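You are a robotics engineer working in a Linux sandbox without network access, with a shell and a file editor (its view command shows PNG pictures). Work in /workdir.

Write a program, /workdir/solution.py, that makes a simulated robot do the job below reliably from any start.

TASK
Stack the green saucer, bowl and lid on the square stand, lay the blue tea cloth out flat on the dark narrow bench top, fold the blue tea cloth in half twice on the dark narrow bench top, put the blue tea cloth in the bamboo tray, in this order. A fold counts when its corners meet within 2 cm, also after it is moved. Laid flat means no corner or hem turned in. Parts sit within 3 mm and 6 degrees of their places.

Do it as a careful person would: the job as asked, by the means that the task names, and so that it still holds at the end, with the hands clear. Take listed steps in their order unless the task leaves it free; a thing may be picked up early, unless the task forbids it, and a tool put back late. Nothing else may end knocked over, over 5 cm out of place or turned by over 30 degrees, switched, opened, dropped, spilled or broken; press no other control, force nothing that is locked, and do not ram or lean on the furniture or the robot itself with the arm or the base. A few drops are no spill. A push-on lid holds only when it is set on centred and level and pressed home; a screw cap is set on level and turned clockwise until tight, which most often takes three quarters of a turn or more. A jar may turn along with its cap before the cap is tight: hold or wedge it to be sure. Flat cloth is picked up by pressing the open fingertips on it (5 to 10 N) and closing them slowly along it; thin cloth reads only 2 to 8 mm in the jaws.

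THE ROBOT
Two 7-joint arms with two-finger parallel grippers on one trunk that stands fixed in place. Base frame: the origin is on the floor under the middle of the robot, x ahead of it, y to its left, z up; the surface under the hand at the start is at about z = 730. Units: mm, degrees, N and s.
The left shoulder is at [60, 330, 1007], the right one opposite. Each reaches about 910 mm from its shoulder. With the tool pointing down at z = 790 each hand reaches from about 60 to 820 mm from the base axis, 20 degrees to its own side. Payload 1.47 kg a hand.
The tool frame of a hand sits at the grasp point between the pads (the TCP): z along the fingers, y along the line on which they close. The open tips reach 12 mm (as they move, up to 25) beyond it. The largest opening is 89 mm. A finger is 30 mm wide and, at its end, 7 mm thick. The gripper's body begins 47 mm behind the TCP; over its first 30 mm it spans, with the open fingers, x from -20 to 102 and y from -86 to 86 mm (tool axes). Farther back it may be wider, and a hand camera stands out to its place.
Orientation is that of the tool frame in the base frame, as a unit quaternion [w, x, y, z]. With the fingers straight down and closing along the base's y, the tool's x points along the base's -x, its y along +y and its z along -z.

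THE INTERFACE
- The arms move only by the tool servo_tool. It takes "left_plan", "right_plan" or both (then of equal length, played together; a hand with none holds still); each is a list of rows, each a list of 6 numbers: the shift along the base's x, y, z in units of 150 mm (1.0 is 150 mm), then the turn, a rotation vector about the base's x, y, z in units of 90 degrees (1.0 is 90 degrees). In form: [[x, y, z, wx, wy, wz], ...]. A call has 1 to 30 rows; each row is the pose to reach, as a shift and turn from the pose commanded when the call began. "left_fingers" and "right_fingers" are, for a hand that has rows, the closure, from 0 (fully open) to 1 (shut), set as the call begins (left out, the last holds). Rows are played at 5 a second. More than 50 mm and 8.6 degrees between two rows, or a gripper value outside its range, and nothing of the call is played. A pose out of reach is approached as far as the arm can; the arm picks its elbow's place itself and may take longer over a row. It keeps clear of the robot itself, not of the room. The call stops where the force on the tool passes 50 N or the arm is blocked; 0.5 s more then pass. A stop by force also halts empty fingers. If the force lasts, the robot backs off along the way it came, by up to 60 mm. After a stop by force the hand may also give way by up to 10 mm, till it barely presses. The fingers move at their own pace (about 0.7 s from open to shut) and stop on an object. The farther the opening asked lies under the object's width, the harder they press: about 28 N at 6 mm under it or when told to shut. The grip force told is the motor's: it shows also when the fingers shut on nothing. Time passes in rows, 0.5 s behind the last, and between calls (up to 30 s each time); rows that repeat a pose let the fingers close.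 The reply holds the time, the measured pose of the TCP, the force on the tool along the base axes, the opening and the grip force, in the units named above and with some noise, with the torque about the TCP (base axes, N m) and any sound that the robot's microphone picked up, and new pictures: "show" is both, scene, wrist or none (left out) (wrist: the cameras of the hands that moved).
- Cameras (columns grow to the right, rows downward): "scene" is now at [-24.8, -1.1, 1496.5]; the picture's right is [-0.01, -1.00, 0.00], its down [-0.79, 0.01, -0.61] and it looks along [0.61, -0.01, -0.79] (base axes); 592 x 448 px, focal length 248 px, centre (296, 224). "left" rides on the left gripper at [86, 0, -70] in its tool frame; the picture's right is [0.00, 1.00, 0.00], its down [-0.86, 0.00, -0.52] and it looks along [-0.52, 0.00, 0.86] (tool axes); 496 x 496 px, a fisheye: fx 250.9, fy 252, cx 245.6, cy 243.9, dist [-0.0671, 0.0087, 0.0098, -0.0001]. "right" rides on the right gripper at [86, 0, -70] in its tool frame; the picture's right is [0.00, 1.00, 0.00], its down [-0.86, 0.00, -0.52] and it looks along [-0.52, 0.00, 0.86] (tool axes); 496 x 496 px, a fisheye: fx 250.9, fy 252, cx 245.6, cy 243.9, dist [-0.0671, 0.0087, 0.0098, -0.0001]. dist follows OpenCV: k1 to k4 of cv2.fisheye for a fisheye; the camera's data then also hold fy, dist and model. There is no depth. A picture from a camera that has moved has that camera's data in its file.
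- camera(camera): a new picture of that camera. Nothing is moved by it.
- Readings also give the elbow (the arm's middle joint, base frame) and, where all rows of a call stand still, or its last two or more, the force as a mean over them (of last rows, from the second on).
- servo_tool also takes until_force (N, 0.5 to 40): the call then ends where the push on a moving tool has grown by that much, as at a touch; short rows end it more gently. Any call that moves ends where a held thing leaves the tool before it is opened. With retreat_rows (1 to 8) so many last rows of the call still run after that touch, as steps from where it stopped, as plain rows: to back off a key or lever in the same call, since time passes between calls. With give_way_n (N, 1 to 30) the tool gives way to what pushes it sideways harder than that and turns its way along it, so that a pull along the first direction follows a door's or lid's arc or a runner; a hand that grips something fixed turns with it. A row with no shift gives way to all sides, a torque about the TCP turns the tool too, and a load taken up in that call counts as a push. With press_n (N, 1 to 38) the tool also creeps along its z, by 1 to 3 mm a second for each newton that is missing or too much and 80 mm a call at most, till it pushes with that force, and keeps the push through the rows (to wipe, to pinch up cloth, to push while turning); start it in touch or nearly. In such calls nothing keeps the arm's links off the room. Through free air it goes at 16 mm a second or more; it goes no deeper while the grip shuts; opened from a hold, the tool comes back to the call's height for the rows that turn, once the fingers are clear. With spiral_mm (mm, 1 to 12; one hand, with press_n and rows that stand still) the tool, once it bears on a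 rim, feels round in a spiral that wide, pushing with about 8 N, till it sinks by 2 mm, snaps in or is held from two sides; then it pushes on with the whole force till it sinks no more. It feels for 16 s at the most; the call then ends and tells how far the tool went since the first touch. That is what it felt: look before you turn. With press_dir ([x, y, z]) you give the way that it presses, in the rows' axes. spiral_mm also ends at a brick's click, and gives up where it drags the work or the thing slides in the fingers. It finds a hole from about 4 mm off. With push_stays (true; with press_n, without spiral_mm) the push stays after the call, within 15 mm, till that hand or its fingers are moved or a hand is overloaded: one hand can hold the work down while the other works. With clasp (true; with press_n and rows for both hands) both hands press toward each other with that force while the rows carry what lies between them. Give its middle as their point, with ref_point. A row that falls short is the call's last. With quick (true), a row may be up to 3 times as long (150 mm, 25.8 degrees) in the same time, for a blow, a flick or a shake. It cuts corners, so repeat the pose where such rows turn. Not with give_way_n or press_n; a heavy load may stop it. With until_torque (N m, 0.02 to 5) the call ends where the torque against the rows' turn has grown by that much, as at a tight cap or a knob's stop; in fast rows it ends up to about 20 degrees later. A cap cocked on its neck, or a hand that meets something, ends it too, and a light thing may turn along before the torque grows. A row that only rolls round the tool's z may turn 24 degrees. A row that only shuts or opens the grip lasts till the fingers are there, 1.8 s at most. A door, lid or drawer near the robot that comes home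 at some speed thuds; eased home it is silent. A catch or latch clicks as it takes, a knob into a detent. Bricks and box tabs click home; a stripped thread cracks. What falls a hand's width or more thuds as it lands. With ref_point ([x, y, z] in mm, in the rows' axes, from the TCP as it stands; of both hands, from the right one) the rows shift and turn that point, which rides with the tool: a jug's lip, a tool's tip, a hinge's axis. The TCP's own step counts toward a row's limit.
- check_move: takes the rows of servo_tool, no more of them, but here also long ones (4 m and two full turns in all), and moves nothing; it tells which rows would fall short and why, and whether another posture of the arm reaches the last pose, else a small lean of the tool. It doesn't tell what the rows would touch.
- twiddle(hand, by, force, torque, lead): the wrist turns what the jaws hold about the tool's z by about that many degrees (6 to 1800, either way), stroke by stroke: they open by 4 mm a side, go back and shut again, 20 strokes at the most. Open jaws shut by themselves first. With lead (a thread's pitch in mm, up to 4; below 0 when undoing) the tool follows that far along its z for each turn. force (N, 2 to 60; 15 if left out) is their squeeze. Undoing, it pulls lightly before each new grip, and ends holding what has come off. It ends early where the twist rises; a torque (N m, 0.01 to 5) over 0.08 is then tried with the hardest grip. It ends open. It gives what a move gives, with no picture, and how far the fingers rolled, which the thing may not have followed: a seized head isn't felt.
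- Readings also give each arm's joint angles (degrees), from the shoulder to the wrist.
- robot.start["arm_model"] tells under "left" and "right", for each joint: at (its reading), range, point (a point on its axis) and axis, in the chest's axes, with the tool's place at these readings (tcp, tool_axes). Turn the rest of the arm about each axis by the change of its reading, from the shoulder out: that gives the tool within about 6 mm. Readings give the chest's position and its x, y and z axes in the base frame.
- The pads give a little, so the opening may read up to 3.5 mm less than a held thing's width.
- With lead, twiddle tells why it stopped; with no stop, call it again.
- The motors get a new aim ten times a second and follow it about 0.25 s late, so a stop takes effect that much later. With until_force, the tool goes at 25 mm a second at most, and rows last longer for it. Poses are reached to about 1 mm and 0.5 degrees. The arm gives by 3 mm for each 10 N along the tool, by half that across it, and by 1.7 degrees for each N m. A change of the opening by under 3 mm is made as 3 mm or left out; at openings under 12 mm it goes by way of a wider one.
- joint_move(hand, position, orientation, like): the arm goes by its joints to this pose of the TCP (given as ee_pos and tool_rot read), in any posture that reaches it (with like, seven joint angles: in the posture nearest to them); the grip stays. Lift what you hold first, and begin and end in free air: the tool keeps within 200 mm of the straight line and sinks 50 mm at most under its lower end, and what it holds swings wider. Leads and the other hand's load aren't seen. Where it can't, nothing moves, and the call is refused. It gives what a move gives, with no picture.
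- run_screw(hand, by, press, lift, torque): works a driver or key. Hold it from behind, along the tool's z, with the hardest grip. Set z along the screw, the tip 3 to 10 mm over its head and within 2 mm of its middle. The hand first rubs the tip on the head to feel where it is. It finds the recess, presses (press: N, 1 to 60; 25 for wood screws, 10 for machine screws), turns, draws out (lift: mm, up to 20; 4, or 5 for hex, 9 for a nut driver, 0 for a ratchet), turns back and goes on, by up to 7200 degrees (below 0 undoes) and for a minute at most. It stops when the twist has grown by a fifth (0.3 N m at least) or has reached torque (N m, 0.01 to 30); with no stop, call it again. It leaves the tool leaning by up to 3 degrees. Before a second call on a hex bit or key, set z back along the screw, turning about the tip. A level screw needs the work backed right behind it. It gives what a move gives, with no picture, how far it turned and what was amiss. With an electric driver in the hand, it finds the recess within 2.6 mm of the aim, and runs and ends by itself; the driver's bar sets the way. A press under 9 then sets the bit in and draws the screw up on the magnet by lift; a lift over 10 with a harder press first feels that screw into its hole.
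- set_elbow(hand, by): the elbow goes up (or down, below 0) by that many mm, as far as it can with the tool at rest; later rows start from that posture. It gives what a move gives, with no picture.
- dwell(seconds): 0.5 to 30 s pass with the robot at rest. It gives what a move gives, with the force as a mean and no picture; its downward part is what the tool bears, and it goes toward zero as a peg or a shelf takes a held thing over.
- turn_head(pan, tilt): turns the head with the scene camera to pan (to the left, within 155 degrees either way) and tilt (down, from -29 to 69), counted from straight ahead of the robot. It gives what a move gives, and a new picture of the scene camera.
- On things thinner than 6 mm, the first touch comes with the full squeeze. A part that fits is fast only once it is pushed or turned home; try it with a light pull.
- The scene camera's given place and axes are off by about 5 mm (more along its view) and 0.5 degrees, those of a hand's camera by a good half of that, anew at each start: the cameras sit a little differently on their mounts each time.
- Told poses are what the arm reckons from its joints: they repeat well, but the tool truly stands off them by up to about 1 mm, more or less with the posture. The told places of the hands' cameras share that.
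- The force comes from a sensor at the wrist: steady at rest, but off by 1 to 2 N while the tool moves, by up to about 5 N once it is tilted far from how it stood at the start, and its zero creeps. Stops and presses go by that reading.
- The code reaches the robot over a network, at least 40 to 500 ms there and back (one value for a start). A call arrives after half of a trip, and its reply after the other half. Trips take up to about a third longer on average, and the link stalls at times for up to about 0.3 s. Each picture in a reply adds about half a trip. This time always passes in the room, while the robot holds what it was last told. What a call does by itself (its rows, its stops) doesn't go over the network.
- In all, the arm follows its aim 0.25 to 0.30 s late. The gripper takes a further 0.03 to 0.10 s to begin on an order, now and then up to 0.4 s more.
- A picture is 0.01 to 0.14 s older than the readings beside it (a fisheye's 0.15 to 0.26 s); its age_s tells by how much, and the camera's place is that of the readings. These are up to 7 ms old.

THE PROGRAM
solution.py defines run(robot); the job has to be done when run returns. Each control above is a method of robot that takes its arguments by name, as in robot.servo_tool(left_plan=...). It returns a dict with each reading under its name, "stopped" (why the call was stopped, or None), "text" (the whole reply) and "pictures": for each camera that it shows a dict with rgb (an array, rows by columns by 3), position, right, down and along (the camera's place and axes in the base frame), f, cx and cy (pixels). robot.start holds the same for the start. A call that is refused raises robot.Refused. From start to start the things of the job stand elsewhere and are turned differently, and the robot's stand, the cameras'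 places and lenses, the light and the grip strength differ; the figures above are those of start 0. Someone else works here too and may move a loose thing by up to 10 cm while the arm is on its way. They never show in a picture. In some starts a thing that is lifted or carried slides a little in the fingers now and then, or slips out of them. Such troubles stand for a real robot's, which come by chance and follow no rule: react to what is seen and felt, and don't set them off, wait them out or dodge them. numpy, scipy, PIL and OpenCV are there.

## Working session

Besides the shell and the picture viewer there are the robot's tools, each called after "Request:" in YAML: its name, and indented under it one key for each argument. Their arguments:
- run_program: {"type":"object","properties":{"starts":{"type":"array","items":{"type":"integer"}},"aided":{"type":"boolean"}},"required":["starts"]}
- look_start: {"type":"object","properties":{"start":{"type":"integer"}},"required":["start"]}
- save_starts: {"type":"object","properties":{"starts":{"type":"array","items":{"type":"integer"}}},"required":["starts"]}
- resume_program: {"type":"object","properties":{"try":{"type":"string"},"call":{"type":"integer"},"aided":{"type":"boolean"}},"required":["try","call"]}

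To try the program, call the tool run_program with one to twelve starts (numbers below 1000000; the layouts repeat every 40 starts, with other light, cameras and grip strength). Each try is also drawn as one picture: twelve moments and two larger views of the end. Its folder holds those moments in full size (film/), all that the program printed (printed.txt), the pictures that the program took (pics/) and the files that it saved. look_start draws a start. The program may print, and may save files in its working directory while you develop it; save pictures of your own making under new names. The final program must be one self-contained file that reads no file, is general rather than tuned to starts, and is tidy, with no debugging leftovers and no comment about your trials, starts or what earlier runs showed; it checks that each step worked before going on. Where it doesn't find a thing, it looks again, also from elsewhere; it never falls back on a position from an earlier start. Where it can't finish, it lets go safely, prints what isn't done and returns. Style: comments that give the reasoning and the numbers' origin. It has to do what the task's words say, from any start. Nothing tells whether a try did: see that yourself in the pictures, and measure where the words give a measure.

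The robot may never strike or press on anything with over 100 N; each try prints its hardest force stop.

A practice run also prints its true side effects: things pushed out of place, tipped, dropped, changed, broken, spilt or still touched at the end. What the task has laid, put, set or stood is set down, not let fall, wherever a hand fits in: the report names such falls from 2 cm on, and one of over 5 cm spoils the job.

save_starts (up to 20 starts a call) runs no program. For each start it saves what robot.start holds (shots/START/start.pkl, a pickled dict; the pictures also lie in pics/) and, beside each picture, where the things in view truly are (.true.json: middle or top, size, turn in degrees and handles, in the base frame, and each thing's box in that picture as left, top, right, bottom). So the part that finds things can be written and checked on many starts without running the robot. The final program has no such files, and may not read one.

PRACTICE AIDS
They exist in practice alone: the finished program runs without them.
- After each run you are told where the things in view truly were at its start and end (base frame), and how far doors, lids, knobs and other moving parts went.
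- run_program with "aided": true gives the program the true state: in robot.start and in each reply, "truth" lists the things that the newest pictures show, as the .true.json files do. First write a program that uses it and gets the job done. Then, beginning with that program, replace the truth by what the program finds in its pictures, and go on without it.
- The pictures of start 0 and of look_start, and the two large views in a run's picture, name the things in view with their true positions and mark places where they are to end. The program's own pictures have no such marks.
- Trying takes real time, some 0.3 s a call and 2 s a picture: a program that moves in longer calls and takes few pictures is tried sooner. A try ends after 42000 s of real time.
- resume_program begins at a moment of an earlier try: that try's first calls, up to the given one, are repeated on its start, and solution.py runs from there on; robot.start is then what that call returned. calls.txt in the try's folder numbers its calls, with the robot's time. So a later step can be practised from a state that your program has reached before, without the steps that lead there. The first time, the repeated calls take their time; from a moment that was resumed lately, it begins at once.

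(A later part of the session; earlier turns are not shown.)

```bash
cd /workdir && sed -n 520,960p solution.py
```

```text
def line_through(points):
    """A line as a point and a direction."""
    return points.mean(0), np.linalg.svd(points - points.mean(0), full_matrices=False)[2][0]


def crossing(a, b):
    return a[0] + a[1] * np.linalg.lstsq(np.column_stack([a[1], -b[1]]), b[0] - a[0], rcond=None)[0][0]


class Corner(NamedTuple):
    """A tip of the cloth's outline."""
    place: np.ndarray
    sides: np.ndarray   # directions of the two sides, away from the tip: onward round the outline, and back
    arc: float          # how far round the outline it lies
    likeness: float     # to a real corner, from 0 to 1; a fold can make a tip too
    crossed: int        # the side on which the stripes end
    striped: bool       # whether a stripe runs along the other side


class Cloth:
    """The cloth's outline, anticlockwise at 1 mm steps, as one picture shows it at height z."""

    def __init__(self, view, outline, z, whole):
        self.view, self.outline, self.z, self.whole = view, outline, z, whole
        self.middle = (outline.min(0) + outline.max(0)) / 2
        self.corners, self.dent = self.four_sides()
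        near_right, far_right, far_left, near_left = self.corners
        self.depths = norm(np.array([far_left - near_left, far_right - near_right]))
        self.widths = norm(np.array([near_left - near_right, far_left - far_right]))
        self.diagonals = norm(self.corners[:2] - self.corners[2:])
        self.yaw = bearing(far_left + far_right - near_left - near_right)

    def four_sides(self):
        """The four-sided figure that fits the outline, anticlockwise from its near right corner; and the
        farthest that it is from the outline, which a corner or a piece of hem turned in makes large."""
        centre, _, yaw = cv2.minAreaRect(self.outline.astype(np.float32))
        axes = unit(wrap(yaw, 90) + np.array([0, 90])).T
        own = (self.outline - centre) @ axes.T
        own /= np.abs(own).max(0)
        lines = []
        for axis, way in ((0, -1), (1, -1), (0, 1), (1, 1)):
            run = self.outline[(way * own[:, axis] > np.abs(own[:, 1 - axis])) & (np.abs(own[:, 1 - axis]) < 0.8)]
            if len(run) < 20:
                return centre + 50 * unit(np.arange(225, 585, 90)).T, np.inf
            lines.append(line_through(run))
        corners = np.array([crossing(lines[i], lines[(i + 1) % 4]) for i in range(4)])
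        border = np.linspace(corners, np.roll(corners, 1, 0), 30).reshape(-1, 1, 2)
        return corners, norm(border - self.outline).min(1).max()

    def cuts(self):
        """How far the outline falls short of each corner."""
        return norm(self.corners[:, None] - self.outline).min(1)

    def measures(self, depth, width, within, dent):
        """Whether it is a rectangle of this size along x and y."""
        return (self.whole and self.dent < dent and np.ptp(self.diagonals) < 2.5 * within
                and np.abs([self.depths - depth, self.widths - width]).max() < within)

    def flaws(self):
        """All the millimetres by which it differs from a flat square."""
        return np.abs([self.depths - FLAT, self.widths - FLAT]).sum() + np.ptp(self.diagonals) + self.dent

    def lies_open(self):
        """Whether it is about flat, but for a pleat along y."""
        return self.dent < 18 and np.abs(self.widths - FLAT).max() < 16 and abs(self.yaw) < 20 and self.depths.min() > 170

    def is_flat(self, dent=9.5):
        """A crease dents the outline by up to 9 mm; a corner or a hem can't be turned in by so little."""
        return self.measures(FLAT, FLAT, 8, dent)

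    def is_halved(self):
        """Whether it is a neat strip, along y or along x. What overhangs the front edge is not in the outline."""
        across, along = sorted((self.depths, self.widths), key=np.mean)
        return (self.whole and self.dent < 14 and np.ptp(self.diagonals) < 25 and np.abs(along - FULL + 10).max() < 26
                and abs(across.mean() - HALF - 3) < 9 and np.ptp(across) < 20)

    def is_packet(self):
        """Whether it is still folded twice, though it may overhang the front edge, and askew."""
        return self.measures(HALF - 8, HALF + 4, within=30, dent=14)

    def is_quartered(self, within=10):
        """Whether it is a neat packet. A fold that is out by 2 cm makes it 1 cm longer along x."""
        return (self.measures(HALF + 1, HALF + 1, within, dent=within) and self.depths.mean() < HALF + 9
                and not self.stripes_cross())

    def stripes_cross(self):
        """Whether some stripes run across the others, as on a corner that has flapped back within the outline."""
        def between(a, b):
            return np.linspace(a, b, 141)[14:-14]   # near the rim, the hems of the lower layers show

        near_right, far_right, far_left, near_left = self.corners
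        points = at_height(between(between(near_right, far_right), between(near_left, far_left)), self.z)
        slopes = np.reshape(np.gradient(self.view.sample(self.view.rgb[..., 1], points)), (2, -1))
        along, across = np.linalg.eigvalsh(np.cov(slopes))
        return along > 0.05 * across    # grain and slight waves make up to 0.03

    def inside(self, xy):
        """How far a point lies inside the outline."""
        return cv2.pointPolygonTest(self.outline.astype(np.float32), tuple(map(float, xy)), True)

    def shows_in(self, view):
        """Whether another picture has the cloth where this one has it."""
        along = np.gradient(self.outline, axis=0)
        inward = along[:, ::-1] * [-1, 1]
        agree = []
        for way in (1, -1):
            points = at_height(self.outline + 12 * way * inward, self.z)
            points = points[view.sees(points)]
            agree += list((view.sample(view.warm, points) < 0.12) == (way > 0))
        return len(agree) < 40 or np.mean(agree) > 0.8

    def tips(self):
        """The outline's tips, each compared with the stripes of a real corner."""
        count = len(self.outline)
        onward, back = (np.roll(self.outline, shift, 0) - self.outline for shift in (-16, 16))
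        angle = np.degrees(np.angle((back @ [1, 1j]) / (onward @ [1, 1j]))) % 360
        sharpest = (angle == ndimage.minimum_filter1d(angle, 33, mode="wrap")) & (angle < 150)
        tips = []
        for i in np.flatnonzero(sharpest):
            lines = [line_through(self.outline[(i + way * np.arange(4, 28)) % count]) for way in (1, -1)]
            sides = np.array([side * np.sign(side @ (point - self.outline[i])) for point, side in lines])
            opening = np.degrees(np.arccos(np.clip(sides[0] @ sides[1], -1, 1)))
            if 35 < opening < 140:
                place = crossing(*lines)
                likeness, crossed, striped = max((self.likeness(place, sides, crossed, striped), crossed, striped)
                                                 for crossed in (0, 1) for striped in (False, True))
                squareness = np.exp(-((opening - 90) / 40) ** 2 - (norm(place - self.outline[i]) / 12) ** 2)
                # A corner that is curled or doubled hides its stripes, but makes a sharper tip than most folds do.
                sharpness = np.interp(opening, (55, 80), (0.4, 0))
                tips.append(Corner(place, sides, i, max(likeness * squareness, sharpness), crossed, striped))
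        return tips

    def likeness(self, place, sides, crossed, striped):
        """Correlation of the pattern near a tip with one kind of corner, allowing for some crumpling."""
        u, v = np.meshgrid(np.arange(3.0, 48), np.arange(3.0, 26, 2))
        best = -1.0
        for skew in np.arange(-0.3, 0.31, 0.15):
            points = place + (u + skew * v * u / PITCH)[..., None] * sides[crossed] + v[..., None] * sides[1 - crossed]
            # In green the bench is as dark as the blue, so only a stripe is bright.
            white = self.view.sample(self.view.rgb[..., 1], at_height(points, self.z))
            for second in np.arange(-6, 4.1, 2) + (PITCH + 2.5 if striped else PITCH - 2.5):
                pattern = np.exp(-((u - second) / 4) ** 2) + striped * np.exp(-((u - 2.5) / 4) ** 2)
                best = max(best, np.corrcoef(white.ravel(), pattern.ravel())[0, 1])
        return best


def find_cloth(view, wall, z=BENCH_Z + 1):
    """The largest blue patch with its white stripes, or None."""
    points, free = bench_points(view, wall, z, 1.0)
    warm, light = view.sample(view.warm, points), view.sample(view.light, points)
    blue = free & (warm < -0.12) & (view.sample(view.blue, points) > 0.1)
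    brown = free & (warm > 0.18)
    if not (blue.any() and brown.any()):
        return None
    near_blue = ndimage.binary_dilation(blue, iterations=7)
    white = free & near_blue & (warm < 0.5 * np.median(warm[brown])) & (light > np.median(light[brown]) - 0.3)
    mask = ndimage.binary_opening(ndimage.binary_closing(blue | white, iterations=2), iterations=2)
    contours = cv2.findContours(mask.astype(np.uint8), cv2.RETR_EXTERNAL, cv2.CHAIN_APPROX_NONE)[0]
    cells = max(contours, key=cv2.contourArea, default=np.zeros((1, 1, 2), np.int32))
    if cv2.contourArea(cells) < 3000:
        return None
    rim = points[cells[:, 0, 1], cells[:, 0, 0]]
    whole = all(view.sees(rim + [*(5 * unit(angle)), 0]).all() for angle in (0, 90, 180, 270))
    rim = ndimage.gaussian_filter1d(rim[:, :2], 1.5, axis=0, mode="wrap")
    if cv2.contourArea(rim.astype(np.float32), oriented=True) < 0:
        rim = rim[::-1]
    arc = np.cumsum(norm(rim - np.roll(rim, 1, 0)))
    steps = np.arange(arc[0], arc[-1])
    return Cloth(view, np.stack([np.interp(steps, arc, column) for column in rim.T], -1), z, whole)


# ---------------------------------------------------------------- working over the bench

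class Bench:
    """The arms, their cameras, and what has been found on the bench so far."""

    TRAVEL_Z = 850.0        # fingertips clear the finished stack (810) and the heap of cloth

    def __init__(self, robot):
        self.robot = robot
        self.arms = Arms(robot)
        self.offset = {hand: np.zeros(3) for hand in HANDS}
        self.wall = np.inf
        self.stand = self.tray = None
        self.parts = {}

    @property
    def edge(self):
        return self.wall - BENCH_DEPTH

    # ---- keeping clear

    def room(self, hand, p, gap=MAX_GAP, ignore=None):
        """The least margin in mm that a pose leaves to the wall, the tea set and the ends of the arm's ranges."""
        finger = gap / 2
        hull = np.array([(x, side * y, z) for side in (-1, 1) for x, y, z in (
            (-15, finger + 8, 20), (15, finger + 8, 20), (0, finger + 22, -20),       # fingers
            (-20, 86, -47), (-20, 0, -47), (40, 86, -47), (102, 86, -47), (102, 0, -47),   # body
            (115, 30, -90), (-50, 30, -130))])                                        # camera, wrist
        points = tcp_of(p) + hull @ axes_of(p).T
        margins = [self.wall - points[:, 0].max()]
        for part, place in self.parts.items():
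            if part is not ignore:
                margins.append(np.maximum(norm(points[:, :2] - place[:2]) - part.radius,
                                          points[:, 2] - place[2] - part.height).min())
        low, high = yaw_range(hand, p[:2])
        # Three mm for a degree: the joint's end may be neared, the furniture may not.
        margins.append(20 + 3 * min(p[3] - low, high - p[3]))
        return min(margins)

    def best_yaw(self, hand, poses_at, liked, **options):
        """The yaw nearest to `liked` of those at which all of poses_at(yaw) have room."""
        def worth(yaw):
            return min(25, *(self.room(hand, p, **options) for p in poses_at(yaw))) - abs(yaw - liked) / 100
        return max(SIDE[hand] * np.arange(-40.0, 400.0, 5.0), key=worth)

    def travel(self, hand, target, z=TRAVEL_Z, **options):
        """Go to a pose at height z or above; the hand turns only where it is well off the wall."""
        here = self.arms.at[hand]
        z = max(z, min(here[2], target[2]))
        ends = [raised(p, max(z - p[2], 0)) for p in (here, target)]
        if abs(target[3] - here[3]) > 10:
            back = [p - [max(p[0] - self.wall + 150, 0), 0, 0, 0, 0, 0] for p in ends]
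            ends[1:1] = back
        way = [within_reach(hand, p) for p in ends] + [target]
        trouble = self.arms.go(hand, *way, hold=1, **options)
        if trouble == "out of reach":
            trouble = self.arms.go(hand, *way[-2:], hold=1)
        return trouble

    def park(self, hand):
        """Take a hand out of the other's way and view."""
        here = self.arms.at[hand]
        rest = pose((400, 380 * SIDE[hand]), 970, SIDE[hand] * np.clip(SIDE[hand] * here[3], 60, 300))
        if norm((here - rest)[:3]) > 5:
            self.travel(hand, rest, z=900)
            self.arms.settle_posture(hand, rest)

    # ---- looking

    def picture(self, hand):
        return View(self.robot.camera(camera=hand)["pictures"][hand], self.offset[hand])

    def look(self, hand, xy, z, yaw=None, ahead=10):
        """A picture of a place from fingertip height z. The view is freest 10 degrees ahead of straight down."""
        past = CAMERA[0] - np.tan(np.radians(ahead)) * (z + TIP - CAMERA[2] - BENCH_Z)

        def poses_at(yaw):
            return [within_reach(hand, pose(np.asarray(xy[:2]) + unit(yaw) * past, z, yaw))]

        yaw = self.best_yaw(hand, poses_at, self.arms.at[hand][3] if yaw is None else yaw)
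        self.travel(hand, poses_at(yaw)[0])
        return self.picture(hand)

    def search(self, hand, name, find, near=None):
        """Look for a thing where it was, and then from above all along the hand's side of the bench."""
        lookouts = [(min(self.wall - 240, 660), SIDE[hand] * y) for y in (280, 420, 140, 0, 560)]
        for xy in ([] if near is None else [near]) + lookouts:
            found = find(self.look(hand, xy, 940, 90 * SIDE[hand]))
            if found is not None:
                return found
        raise Failed(f"the {name} was not found")

    def calibrate(self, hand, thing, outline_at, z):
        """Measure the camera's offset on a square thing, and return where that is.

        From opposite yaws a sideways offset shifts the thing opposite ways, and
        an offset in height changes its size.
        """
        views, seen = [], []
        first = self.arms.at[hand][3]
        for yaw in sorted((90 * SIDE[hand], 270 * SIDE[hand]), key=lambda yaw: abs(yaw - first)):
            views.append(self.look(hand, thing.place, z, yaw))
            place, support = views[-1].fit(outline_at(thing.yaw), thing.place, 10, depth=9)
            if support < 0.4:
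                return None
            seen.append(place - thing.place)
        terms = np.vstack([np.hstack([np.eye(3)[:, :2], -view.axes.T]) for view in views])
        solution = np.linalg.lstsq(terms, np.concatenate(seen), rcond=None)[0]
        self.offset[hand] = self.offset[hand] + solution[2:]
        return Square(thing.place + [solution[0], solution[1], 0], thing.yaw)

    def measure(self, hand, name, find, outline_at, z):
        """Find a square thing and calibrate on it; start over if it is moved meanwhile."""
        for _ in range(3):
            thing = self.calibrate(hand, self.search(hand, name, lambda view: find(view, self.wall)), outline_at, z)
            if thing is not None:
                return thing
        raise Failed(f"the {name} could not be measured")

    def survey(self):
        """Bring the arms into a known posture and find the bench, the tray, the stand and the parts."""
        self.arms.move({hand: [pose((350, 280 * SIDE[hand]), 1000, self.arms.at[hand][3])] for hand in HANDS})
        for hand in HANDS:
            self.arms.settle_posture(hand, pose((380, 330 * SIDE[hand]), 1000, 90 * SIDE[hand]))
        wall = find_wall(self.picture("left")) or find_wall(self.picture("right")) \
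            or find_wall(self.look("left", (420, 150), 960))
        if wall is None:
            raise Failed("the bench was not found")
        self.wall = wall
        self.tray = self.measure("right", "tray", find_tray, tray_outline, 900)
        self.wall = find_wall(self.picture("right")) or wall
        self.park("right")
        self.stand = self.measure("left", "stand", find_stand, stand_outline, 850)
        view = self.look("left", (self.wall - 240, self.stand.place[1] + 110), 940, 90)
        for part in PARTS:
            place = find_part(view, self.wall, part, self.stand.place)
            self.parts[part] = self.search_part(part) if place is None else place

    def search_part(self, part):
        return self.search("left", part.name, lambda view: find_part(view, self.wall, part, self.stand.place),
                           self.parts.get(part))

    def locate_tray(self):
        self.tray = self.search("right", "tray", lambda view: find_tray(view, self.wall), self.tray.place)


# ---------------------------------------------------------------- stacking

class Stacker:
    """Stacks the parts with the left hand, on whose side they stand."""

    HAND = "left"
    CENTRED = 2.4       # of the 3 mm allowed; the rest is left for the measurement's error
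    LEVEL = 4.0         # of the 6 degrees allowed
    PAST = 68.0         # with the TCP so far past the stand's middle, the camera sees it beside the held part

    def __init__(self, bench):
        self.bench = bench
        self.arms = bench.arms
        self.stacked = []
        self.in_hand = None     # the held part's foot in the tool frame
        self.grip = None        # the pose at which it was gripped

    def holds(self, part):
        return abs(self.arms.gap(self.HAND) - part.grip_width) < 4.5

    @staticmethod
    def gripping(part, place, yaw, lean):
        """The pose at which the hand holds a part whose foot is at `place`."""
        p = pose(place, place[2] + part.grip_height, yaw, lean)
        p[:3] += TIP * axes_of(p)[:, 2]
        return p

    def carrying(self, foot, yaw):
        """The pose that brings the held part's foot to this place. Only want of reach tilts it."""
        turn = yaw - self.grip[3]
        lean = self.grip[4:] @ [unit(turn), unit(turn + 90)]
        p = within_reach(self.HAND, pose(foot, foot[2], yaw, lean))
        p[:3] += foot - (tcp_of(p) + axes_of(p) @ self.in_hand)
        return p

    def pick_up(self, part):
        """Grip the part where it is seen from just above. Returns whether it is held."""
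        bench, arms, hand = self.bench, self.arms, self.HAND
        place, opening = bench.parts[part], min(part.grip_width + 22, MAX_GAP)
        # The part stays level only if the hand keeps its lean, so lean enough for both ends of the way.
        lean = max((lean_to_reach(hand, p[:2], 790) for p in (place, bench.stand.place)), key=norm)
        # A lean about the line of the jaws keeps them at one height.
        liked = bearing(lean) + 15 if norm(lean) > 2 else 90
        yaw = bench.best_yaw(hand, lambda yaw: [self.gripping(part, place, yaw, lean)], liked, gap=opening, ignore=part)
        bench.travel(hand, raised(self.gripping(part, place, yaw, lean), 75), gap=opening)
        view = bench.picture(hand)
        seen, support = view.fit(part.outline, place, 12)
        if support < 0.6:
            seen, _, support = view.fit_tilted(part.outline, place)
        if support < 0.5:
            return False
        bench.parts[part] = seen
        self.grip = self.gripping(part, seen, yaw, lean)
        self.in_hand = (seen - tcp_of(self.grip)) @ axes_of(self.grip)
        # It may be moved while the hand comes down, and a finger on its rim would tip it unfelt. So look again
        # with the fingertips 7 mm over it, and once more before the jaws shut.
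        for rise in (part.height + 7 + TIP - short_by(opening) - part.grip_height, 0):
            if arms.go(hand, raised(self.grip, rise), step=10, hold=1, until_force=8):
                break
            now, _, support = bench.picture(hand).fit_tilted(part.outline, seen)
            if support < 0.4 or norm((now - seen)[:2]) > 8:
                break
        else:
            # 6 mm under its width is the full grip; shut further, empty fingers would grow down into the bench.
            arms.stay([hand], 4, gap=max(part.grip_width - 9, 12))
            if self.holds(part):
                return True
        self.let_go(part)
        return False

    def open(self, part):
        self.arms.stay([self.HAND], 4, gap=min(part.grip_width + 22, MAX_GAP))

    def let_go(self, part):
        self.open(part)
        self.arms.go(self.HAND, within_reach(self.HAND, raised(self.arms.at[self.HAND], 60)))

    def clearance(self, part, start, end):
        """The lowest height of the held part's foot that clears all that stands along a way."""
        way = np.linspace(start[:2], end[:2], 30)
        things = [(self.bench.stand.place, STAND_WIDTH / np.sqrt(2), STAND_HEIGHT)] + [
            (place, other.radius, other.height) for other, place in self.bench.parts.items() if other is not part]
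        return 12 + max([BENCH_Z] + [place[2] + height for place, radius, height in things
                                     if norm(way - place[:2]).min() < radius + part.radius + 30])

    def carry(self, part, xy, liked):
        """Bring the held part over a place, as low as each leg of the way allows: if it slips, it falls little."""
        bench, hand = self.bench, self.HAND
        start = self.arms.at[hand][:2]
        z = self.clearance(part, xy, xy)
        yaw = bench.best_yaw(hand, lambda yaw: [self.carrying(np.append(xy, z), yaw)], liked,
                             gap=part.grip_width, ignore=part)
        way = np.linspace(start, xy, 20)
        last_low = [p for p in way[1:] if self.clearance(part, start, p) < z - 20][-1:]
        for p in last_low:
            target = self.carrying(np.append(p, self.clearance(part, start, p)), self.arms.at[hand][3])
            if bench.room(hand, target, part.grip_width, part) > 10:
                bench.travel(hand, target, z=target[2], step=25)
        if self.holds(part):
            z = self.clearance(part, self.arms.at[hand], xy)
            target = self.carrying(np.append(xy, z), yaw)
            bench.travel(hand, target, z=target[2], step=25)
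        return z, yaw

    def lower(self, part, foot, yaw, doubt=0):
        """Lower the held part until it touches. Returns how far above `foot` that was.

        `doubt` is how much higher or lower than thought it may hang in the fingers."""
        self.arms.go(self.HAND, self.carrying(foot + [0, 0, 11 + doubt], yaw), step=20, hold=1)
        self.arms.go(self.HAND, self.carrying(foot - [0, 0, 8 + doubt], yaw), step=1.2, until_force=3)
        self.bench.parts[part] = foot
        return self.arms.at[self.HAND][2] - self.carrying(foot, yaw)[2]

    def put_aside(self, part, place):
        if self.holds(part):
            self.lower(part, place, self.carry(part, place[:2], self.arms.at[self.HAND][3])[1], doubt=10)

    def sees_stand(self, view):
        """Whether the stand is about where it was; notes its exact place."""
        stand = self.bench.stand
        place, support = view.fit(square(STAND_WIDTH, stand.yaw, STAND_HEIGHT), stand.place, 9)
        if support > 0.25 and not self.stacked:
            # The bare recess is a sharper mark than the sides.
            place = max((place, support), view.fit(stand_outline(stand.yaw), place, 2), key=lambda fit: fit[1])[0]
```

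```bash
cd /workdir && sed -n 960,1400p solution.py
```

```text
            place = max((place, support), view.fit(stand_outline(stand.yaw), place, 2), key=lambda fit: fit[1])[0]
        if support > 0.25:
            self.follow_stand(Square(place, stand.yaw))
        return support > 0.25

    def follow_stand(self, stand):
        for part in self.stacked:
            self.bench.parts[part] = self.bench.parts[part] + stand.place - self.bench.stand.place
        self.bench.stand = stand

    def locate_stand(self):
        """Find the stand anew. Once its recess is covered, the topmost part leads to it."""
        bench = self.bench

        def find(view):
            if not self.stacked:
                return find_stand(view, bench.wall)
            top = self.stacked[-1]
            place, support = view.fit(top.outline, bench.stand.place + [0, 0, top.seat], 115)
            sides = fit_square(view, lambda yaw: square(STAND_WIDTH, yaw, STAND_HEIGHT), place, np.arange(0, 90, 2.0), 3)
            return best_of([sides], 0.25) if support > 0.5 else None

        self.follow_stand(bench.search(self.HAND, "stand", find, bench.stand.place))

    def under(self):
        """The places on which the next part has to be centred: the stand and the part below."""
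        return [self.bench.stand.place] + [self.bench.parts[part] for part in self.stacked[-1:]]

    @staticmethod
    def find_held(part, view, gripped):
        """The held part's foot, its tilt and the fit's support. It may have slid down the pads by up to 25 mm."""
        fits = []
        for slid in (0, 10, 20):
            fits.append(view.fit_tilted(part.outline, gripped - [0, 0, slid]))
            if fits[-1][2] > 0.53:      # a true fit has 0.55 or more
                break
        return max(fits, key=lambda fit: fit[2])

    def set_down(self, part, spare_place):
        """Put the held part on its seat. Returns whether it sank into it."""
        bench, arms, hand = self.bench, self.arms, self.HAND
        for _ in range(3):
            z, yaw = self.carry(part, bench.stand.place[:2] + self.PAST * unit(90), 90)
            if not self.holds(part):
                return False
            view = bench.picture(hand)
            if self.sees_stand(view):
                break
            self.locate_stand()
        else:
            raise Failed("the stand could not be made out from close by")

        # The part may have slid in the fingers. Measured in one picture with its seat, the camera's errors cancel.
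        now = arms.measured(hand)
        foot, tilt, support = self.find_held(part, view, tcp_of(now) + axes_of(now) @ self.in_hand)
        self.in_hand = (foot - tcp_of(now)) @ axes_of(now) + [part.lip, 0, 0]
        if support < 0.45 or tilt > self.LEVEL + 1:
            # The grip keeps a tilt; on the bare bench the part rights itself.
            print(f"The {part.name} has slid in the fingers; setting it down to take it anew.")
            self.put_aside(part, spare_place)
            return False

        # First up by as much as it has slid down, and only then over the stack.
        seat = np.append(np.mean(self.under(), axis=0)[:2], BENCH_Z + part.seat)
        arms.go(hand, *(self.carrying(np.append(place[:2], z), yaw) for place in (foot, seat)), step=20)
        if not self.holds(part):
            return False
        high = self.lower(part, seat, yaw)
        if high < 3:
            return True
        # It bears on the rim of its 5 mm deep recess, which has 1.5 mm of play: circle lightly till it drops in.
        radii = np.concatenate([np.linspace(1, 3, 12), np.linspace(3, 0, 6)])
        arms.go(hand, *[arms.at[hand] + [*(r * unit(60 * i)), 0, 0, 0, 0] for i, r in enumerate(radii)], press_n=2.5)
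        self.open(part)
        bench.parts[part], tilt, support = bench.picture(hand).fit_tilted(part.outline, seat)
        return support > 0.4 and tilt < self.LEVEL

    def centred(self, part, within=CENTRED):
        """Whether the part sits in the middle, seen from straight above where heights don't distort."""
        bench = self.bench
        view = bench.look(self.HAND, bench.stand.place, 850, 90, ahead=0)
        if not self.sees_stand(view):
            return False
        place, support = view.fit(part.outline, bench.stand.place + [0, 0, part.seat], 8)
        bench.parts[part] = place
        return support > 0.5 and all(norm((place - other)[:2]) < within for other in self.under())

    def stack(self, part):
        bench, spare_place = self.bench, None
        for _ in range(8):
            if self.pick_up(part):
                if spare_place is None:
                    spare_place = np.append(bench.parts[part][:2], BENCH_Z)
                try:
                    seated = self.set_down(part, spare_place)
                except Failed:
                    self.put_aside(part, spare_place)
                    raise
                finally:
                    self.let_go(part)
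                if seated and self.centred(part):
                    self.stacked.append(part)
                    return
            bench.parts[part] = bench.search_part(part)
        raise Failed(f"the {part.name} could not be centred on the stand")

    def push_heading(self, wanted):
        """The way square to the stand's side that is best to push on, and the nearest way to `wanted` that it can go.

        It doesn't turn as long as the push through its middle passes between the two fingertips.
        """
        square_on = wanted + wrap(self.bench.stand.yaw - wanted, 90)
        return square_on, square_on + np.clip(wanted - square_on, -25, 25)

    def push_stand(self, goal):
        """Slide the stand with its stack to a place. Returns whether it got there."""
        bench, arms, hand, gap = self.bench, self.arms, self.HAND, 85
        for _ in range(3):
            way = goal - bench.stand.place[:2]
            if norm(way) < 15:
                break
            yaw, heading = self.push_heading(bearing(way) % 360)
            touching = bench.stand.place[:2] - (STAND_WIDTH / 2 + 15) * unit(yaw)     # 15: half a finger's width
            ends = touching - 8 * unit(yaw), touching, touching + (way @ unit(heading)) * unit(heading)
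            lean = max((lean_to_reach(hand, xy) for xy in ends), key=norm)
            start, *stops = (pose(xy, BENCH_Z + 5 - short_by(gap), yaw, lean) for xy in ends)
            if not (bench.travel(hand, raised(start, 30), gap=gap) or arms.go(hand, start, step=5, until_force=5)):
                arms.go(hand, *stops, step=5, until_force=15)
            self.follow_stand(Square(bench.stand.place + [*(arms.at[hand][:2] - touching), 0], yaw))
            back = arms.at[hand] - [*(10 * unit(yaw)), 0, 0, 0, 0]
            arms.go(hand, back, within_reach(hand, raised(back, 130)), step=20)
            self.locate_stand()
        return norm(goal - bench.stand.place[:2]) < 25

    def make_room(self, by):
        """Move the stand away from the tray; if it can't go straight, rather toward the bench's middle."""
        place = self.bench.stand.place[:2]
        heading = self.push_heading(90 + 10 * np.sign(place[0] - self.bench.edge - BENCH_DEPTH / 2))[1]
        self.push_stand(place + by * unit(heading) / unit(heading)[1])


# ---------------------------------------------------------------- handling the cloth

LAYING_YAW = {"left": 90.0, "right": -270.0}    # jaws along x, and both cameras on the side away from the stack
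PINCH_OPENING = 36.0


class Disturbed(Exception):
    """The cloth was moved, missed or lost in the middle of a step: it has to be looked at again."""


class Spoilt(Exception):
    """A fold has gone wrong: the cloth has to be laid flat again."""


def outside(points, thing, width):
    """How far each of some points is outside a square thing."""
    return np.abs((points - thing.place[:2]) @ unit(thing.yaw + np.array([0, 90]))).max(-1) - width / 2


class ClothHands:
    """What the hands can do with the cloth."""

    def __init__(self, bench):
        self.bench = bench
        self.arms = bench.arms
        self.expected = None    # about where the cloth is

    def lane(self):
        """The y range that is free between the tray and the stand."""
        def half(thing, width):
            return width / 2 * np.abs(unit(thing.yaw)).sum()
        tray, stand = self.bench.tray, self.bench.stand
        return tray.place[1] + half(tray, TRAY_WIDTH), stand.place[1] - half(stand, STAND_WIDTH)

    def room(self, hand, p, gap):
        """Like Bench.room, for fingers that go down to the bench: they also have to miss the stand and the tray's rim."""
        bench = self.bench
        tips = p[:2] + np.array([(x, y * (gap / 2 + 8)) for x in (-15, 15) for y in (-1, 1)]) @ axes_of(p)[:2, :2].T
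        rim = max(outside(tips, bench.tray, TRAY_WIDTH).min(), -outside(tips, bench.tray, TRAY_INSIDE).max())
        return min(bench.room(hand, p, gap), 3 + outside(tips, bench.stand, STAND_WIDTH).min(), 3 + rim,
                   10 + tips[:, 0].min() - bench.edge)

    def see(self, hand, z=BENCH_Z + 1):
        """The cloth's whole outline, seen from above."""
        bench = self.bench
        if self.expected is None:
            self.expected = np.array([bench.wall - 200, np.mean(self.lane())])
        for height in (940, 950, 950):
            if self.expected[1] < self.lane()[0]:
                hand = "right"      # over the tray, the left hand would come too near to the parked right one
            bench.park(OTHER[hand])
            if self.arms.twisted(hand):
                bench.park(hand)
            cloth = find_cloth(bench.look(hand, self.expected, height, LAYING_YAW[hand]), bench.wall, z)
            if cloth is None:
                cloth = self.search(hand, z)
            self.expected = cloth.middle
            if cloth.whole:
                break
        return cloth

    def search(self, hand, z):
        """Look for the cloth all along one hand's side of the bench, and then along the other's."""
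        def find(view):
            return find_cloth(view, self.bench.wall, z)

        try:
            return self.bench.search(hand, "cloth", find)
        except Failed:
            self.bench.park(hand)
            return self.bench.search(OTHER[hand], "cloth", find)

    def move(self, ways, **options):
        trouble = self.arms.move(ways, **options)
        if trouble:
            raise Disturbed(trouble)

    def ways(self, stops):
        """Poses of both hands in their planes of y, at stops of (mm from the front edge, height, lean along x)."""
        at, edge = self.arms.at, self.bench.edge
        return {hand: [within_reach(hand, pose((edge + x, at[hand][1]), BENCH_Z + z, at[hand][3], (lean, at[hand][5])))
                       for x, z, lean in stops] for hand in HANDS}

    def follow(self, stops, **options):
        self.move(self.ways(stops), **options)

    def touch(self, poses, opening, force, seen=None):
        """Bring the fingertips down on the cloth and press. Two hands turn well apart, and then close in.

        If a smooth cloth was `seen`, a last picture from just above it has to agree; a heap gives way too soon for that.
        """
        if min(self.room(hand, p, opening) for hand, p in poses.items()) < 0:
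            raise Disturbed("there is no room for the hands")
        over = {hand: within_reach(hand, raised(p, 110)) for hand, p in poses.items()}
        wide = max(150 - norm((poses["left"] - poses["right"])[:2]) / 2, 0) if len(poses) == 2 else 0
        for hand, p in over.items():
            if self.bench.travel(hand, within_reach(hand, p + [0, SIDE[hand] * wide, 0, 0, 0, 0]), gap=opening):
                raise Disturbed("a hand did not get over the cloth")
        self.move({hand: [over[hand], raised(p, 9 - short_by(opening))] for hand, p in poses.items()}, step=25, hold=1)
        if seen and not seen.shows_in(self.bench.picture(next(iter(poses)))):
            raise Disturbed("the cloth was moved")
        if not self.press(poses, force):
            raise Disturbed("the fingers did not get down to the cloth")

    def press(self, hands, force):
        """A light press creeps slowly, so wait till it is felt. Returns whether it was."""
        for share in (0.6, 0.6, 0.6, 0.35):
            self.arms.stay(hands, 6, press_n=force, push_stays=True)
            if all(self.arms.push(hand) > share * force for hand in hands):
                return True
        return False

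    def slide(self, shifts, force, turns=None, step=9, push_stays=False):
        """Draw the cloth over the bench under the pressing fingertips, which grip it better than the bench does."""
        self.move({hand: [within_reach(hand, self.arms.at[hand] + [*shift, 0, turns[hand] if turns else 0, 0, 0])]
                   for hand, shift in shifts.items()}, step=step, press_n=force, push_stays=push_stays)
        if not push_stays:
            self.withdraw(shifts)

    def pinch(self, poses, seen=None):
        """Gather a pleat between the fingertips under pressure."""
        self.touch(poses, PINCH_OPENING, 7, seen)
        self.arms.stay(poses, 4, press_n=7, gap=0)
        self.tighten(poses, 4)

    def tighten(self, hands, rise):
        """Fingers that bear on the bench don't shut wholly, so rise a little and shut them again."""
        arms = self.arms
        arms.move({hand: [raised(arms.at[hand], rise)] for hand in hands}, hold=2, gap=0)
        for hand in hands:
            arms.sync(hand)
        if not all(self.holds(hand) for hand in hands):
            arms.stay(hands, 3, gap=40)     # nothing has been lifted, so the cloth may stay as it lies
            raise Disturbed("the fingers caught nothing")

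    def holds(self, hand):
        return 0.8 < self.arms.gap(hand) < 14

    def check_held(self, hands):
        if not all(self.holds(hand) for hand in hands):
            raise Disturbed("the fingers are empty")

    def withdraw(self, hands):
        at = self.arms.at
        self.arms.move({hand: [raised(at[hand], 40), within_reach(hand, raised(at[hand], 130))] for hand in hands}, step=25)

    def trail(self, hand):
        """Lay down a cloth that one hand holds. Drawn over the front edge, it doesn't bunch."""
        edge, lane, yaw = self.bench.edge, np.mean(self.lane()), self.arms.at[hand][3]
        yaw = np.clip(yaw, yaw_range(hand, (edge + 260, lane))[0] + 25, yaw_range(hand, (edge, lane))[1] - 25)
        stops = [(120, 330), (10, 330), (10, 215), (110, 135), (240, 60), (270, 20)]
        self.arms.go(hand, within_reach(hand, pose(self.arms.at[hand], BENCH_Z + 250, self.arms.at[hand][3])),
                     *[within_reach(hand, pose((edge + x, lane), BENCH_Z + z, yaw)) for x, z in stops], step=22, hold=1)
        self.arms.stay([hand], 4, gap=40)
        self.withdraw([hand])
        self.expected = np.array([edge + 150, lane])

    def let_go(self):
        """After a mishap, set down on the bench whatever is still held, and raise the hands."""
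        arms, bench = self.arms, self.bench
        # Let go near the front edge, a cloth that hangs over it would slide to the floor.
        lifted = [hand for hand in HANDS if self.holds(hand)
                  and (arms.at[hand][2] > BENCH_Z + 30 or arms.at[hand][0] < bench.edge + 110)][:1]
        for hand in HANDS:
            if hand not in lifted:
                arms.stay([hand], 3, gap=40)
                if arms.at[hand][2] < bench.TRAVEL_Z:
                    self.withdraw([hand])
        for hand in lifted:
            bench.park(OTHER[hand])
            self.trail(hand)


# ---------------------------------------------------------------- laying the cloth flat

class Grip(NamedTuple):
    """Where to pinch a corner, and the direction in which the hem to be held up leaves it."""
    place: np.ndarray
    hem: float


class Spreader:
    """Holds the cloth up by two neighbouring corners, draws it onto the bench over the front edge and smooths it.

    The edge straightens the hem that hangs free. If a grip was not at a real
    corner, the cloth still ends more open than it was, and the next round does better.
    """

    ALONG = 17.0        # from the corner to the pinch along the hem: half a finger's width
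    FLAP = 50.0         # from the hem to the pinch: long enough to be laid out and then pressed on
    MARGIN = 12.0       # from the bench's front edge to the flat cloth
    SPAN = CLOTH - 2 * ALONG - 3
    AWKWARD = 30.0      # the most that a pair of pinches may be, as plan() counts it

    def __init__(self, hands):
        self.hands, self.bench, self.arms = hands, hands.bench, hands.arms
        self.tried = []     # tips that have been pinched; if a place comes up again, that try led nowhere
        self.slides = 0     # pulls and turns since the cloth was last laid
        self.held = []      # bearings, as they lie now, of the sides by which it has been laid
        self.missed = False  # whether the last pair of pinches caught nothing

    def grip_at(self, cloth, corner, side, inset, opening):
        hem = corner.sides[side]
        inward = hem[::-1] * ([-1, 1] if side == 0 else [1, -1])
        along = self.ALONG + 2 + inset * max(corner.sides[0] @ corner.sides[1], 0)
        # Where a fold cuts the corner off, go on along the hem till both fingertips are on the cloth.
        places = corner.place + (along + np.arange(0, 45, 5))[:, None] * hem + (inset + 2) * inward
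        jaw = opening / 2 * inward
        return Grip(max(places, key=lambda xy: min(4, cloth.inside(xy - jaw), cloth.inside(xy + jaw))), bearing(hem))

    def pairs(self, cloth):
        """Pairs of tips, the likeliest to be neighbouring corners first: their worth, the tips and the hem's length."""
        tips, pairs = cloth.tips(), []
        for a, b in product(tips, tips):
            span, arc = norm(a.place - b.place), (b.arc - a.arc) % len(cloth.outline)
            if 115 < span < FULL + 25 and arc < len(cloth.outline) / 2 + 30:
                # The stripes cross the hem between a striped and a plain corner, and run along that between like ones.
                real = (min(a.likeness, b.likeness) > 0.55
                        and (a.crossed == 0, b.crossed == 1) == (a.striped != b.striped,) * 2)
                worth = a.likeness + b.likeness + 0.3 * real + 0.3 * np.exp(-((arc - CLOTH) / 70) ** 2) + span / 1000
                # The far side is the handiest. But a hem that is turned in only falls out if it hangs free, so the
                # sides take turns; the near one has to wait till it has come round.
                side = bearing(b.place - a.place)
                turns = sum(abs(wrap(side - other)) < 45 for other in self.held + [-90] * bool(self.held))
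                worth += 0.25 * unit(side)[1] - 0.75 * turns - 0.3 * min(self.stale(a), self.stale(b))
                pairs.append((worth, a, b, CLOTH if real else min(arc + 5, CLOTH)))
        return sorted(pairs, key=lambda pair: -pair[0])

    def stale(self, tip):
        return sum(norm(tip.place - place) < 10 for place in self.tried)

    def options(self, hand, grip, opening):
        """The best few ways to take a grip: their worth, the pose, and the yaw at which the hem then runs along y."""
        end = (self.bench.edge + CLOTH - self.FLAP, np.mean(self.hands.lane()) + SIDE[hand] * self.SPAN / 2)
        turn = wrap(-90 * SIDE[hand] - grip.hem)
        found = []
        for square_on in (90 * SIDE[hand] - turn, 270 * SIDE[hand] - turn):
            for yaw in square_on + np.array([0, -10, 10, -20, 20]):
                for lean in (0, -6, 6, -11, 11, -16, 16):   # for reach, or to keep the wrists apart
                    p = within_reach(hand, pose(grip.place, BENCH_Z, yaw, lean * unit(yaw)))
                    room = min(self.hands.room(hand, p, opening),
                               self.bench.room(hand, pose(end, BENCH_Z + 20, yaw + turn), PINCH_OPENING))
                    # A pinch gathers nothing if one fingertip is 5 mm higher than the other.
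                    uneven = opening * np.radians(p[4:] @ unit(yaw + 90))
                    worth = (3 * min(room - 8, 0) + 10 * min(room - 4, 0) - 2 * uneven ** 2 - norm(p[4:]) ** 2 / 30
                             - abs(yaw - square_on) / 4)
                    found.append((worth, p, yaw + turn))
        return sorted(found, key=lambda option: -option[0])[:22]

    def plan(self, cloth, a, b, inset, opening):
        """The best way to take two tips: how awkward it is, the poses, and the yaws at which the hem runs along y."""
        best, gaps = (np.inf, None, None), dict.fromkeys(HANDS, PINCH_OPENING)
        if unit(bearing(b.place - a.place))[1] < -0.5:
            return best     # on the near side the arms would have to cross
        for left, right in product(self.options("left", self.grip_at(cloth, b, 1, inset, opening), opening),
                                   self.options("right", self.grip_at(cloth, a, 0, inset, opening), opening)):
            worths, poses, yaws = (dict(zip(HANDS, column)) for column in zip(left, right))
            awkward = -sum(worths.values())
            if awkward < best[0]:
                # The robot blocks its arms at some 40 mm from each other. On the way down they are still in the open.
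                over = {hand: within_reach(hand, raised(p, 120)) for hand, p in poses.items()}
                awkward += 2 * max(42 - apart(poses, gaps), 32 - apart(over, gaps), 0)
                if opening and awkward < min(best[0], self.AWKWARD):
                    awkward += 3 * max(28 - min(apart(stop, dict.fromkeys(HANDS, 0)) for stop in self.swing(poses, yaws)), 0)
                best = min(best, (awkward, poses, yaws), key=lambda plan: plan[0])
        return best

    def middle(self):
        """The place where both hands have the most room and reach."""
        return np.array([self.bench.edge + 145, np.mean(self.hands.lane())])

    def fetch(self, cloth, turn=0.0):
        """Slide the whole cloth to the middle, and turn it on the way."""
        hands, goal = self.hands, self.middle()
        inner = cloth.outline.mean(0)
        hand = min(HANDS, key=lambda hand: norm(inner - SHOULDER[hand]))
        lean = lean_to_reach(hand, inner)
        yaw = self.bench.best_yaw(hand, lambda yaw: [pose(inner, BENCH_Z, yaw, lean), pose(goal, BENCH_Z, yaw + turn, lean)],
                                  90 * SIDE[hand], gap=55)
        self.bench.park(OTHER[hand])
        hands.touch({hand: pose(inner, BENCH_Z + 8, yaw, lean)}, 55, 4)
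        hands.slide({hand: goal - cloth.middle}, 4, {hand: turn})
        hands.expected = goal
        self.held = [side + turn for side in self.held]

    def pull_apart(self, poses, yaws, length):
        """Press on two tips and draw the hem between them straight, along x or y. That makes room for two pinches."""
        across, centre = (poses["left"] - poses["right"])[:2], (poses["left"] + poses["right"])[:2] / 2
        heading = 90 * round(bearing(across) % 360 / 90) % 360
        along, outward = unit(heading), unit(heading - 90)
        # Neither tip may move toward the rest of the cloth: pushed, it would buckle.
        out = min((centre - self.middle()) @ outward + abs(across @ outward) / 2 + 5, 125)
        centre = self.middle() + out * outward + [15 * abs(along[0]), 0]
        self.hands.touch(poses, 0, 4)
        half = (length / 2 - self.ALONG - 2) * along
        self.hands.slide({hand: centre + SIDE[hand] * half - p[:2] for hand, p in poses.items()},
                         4, {hand: yaws[hand] + heading - 90 - p[3] for hand, p in poses.items()}, step=6)

    def swing(self, start, yaws):
        """Poses that lift two pinched corners till the cloth hangs free, swing them into line with y and stretch the hem."""
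```

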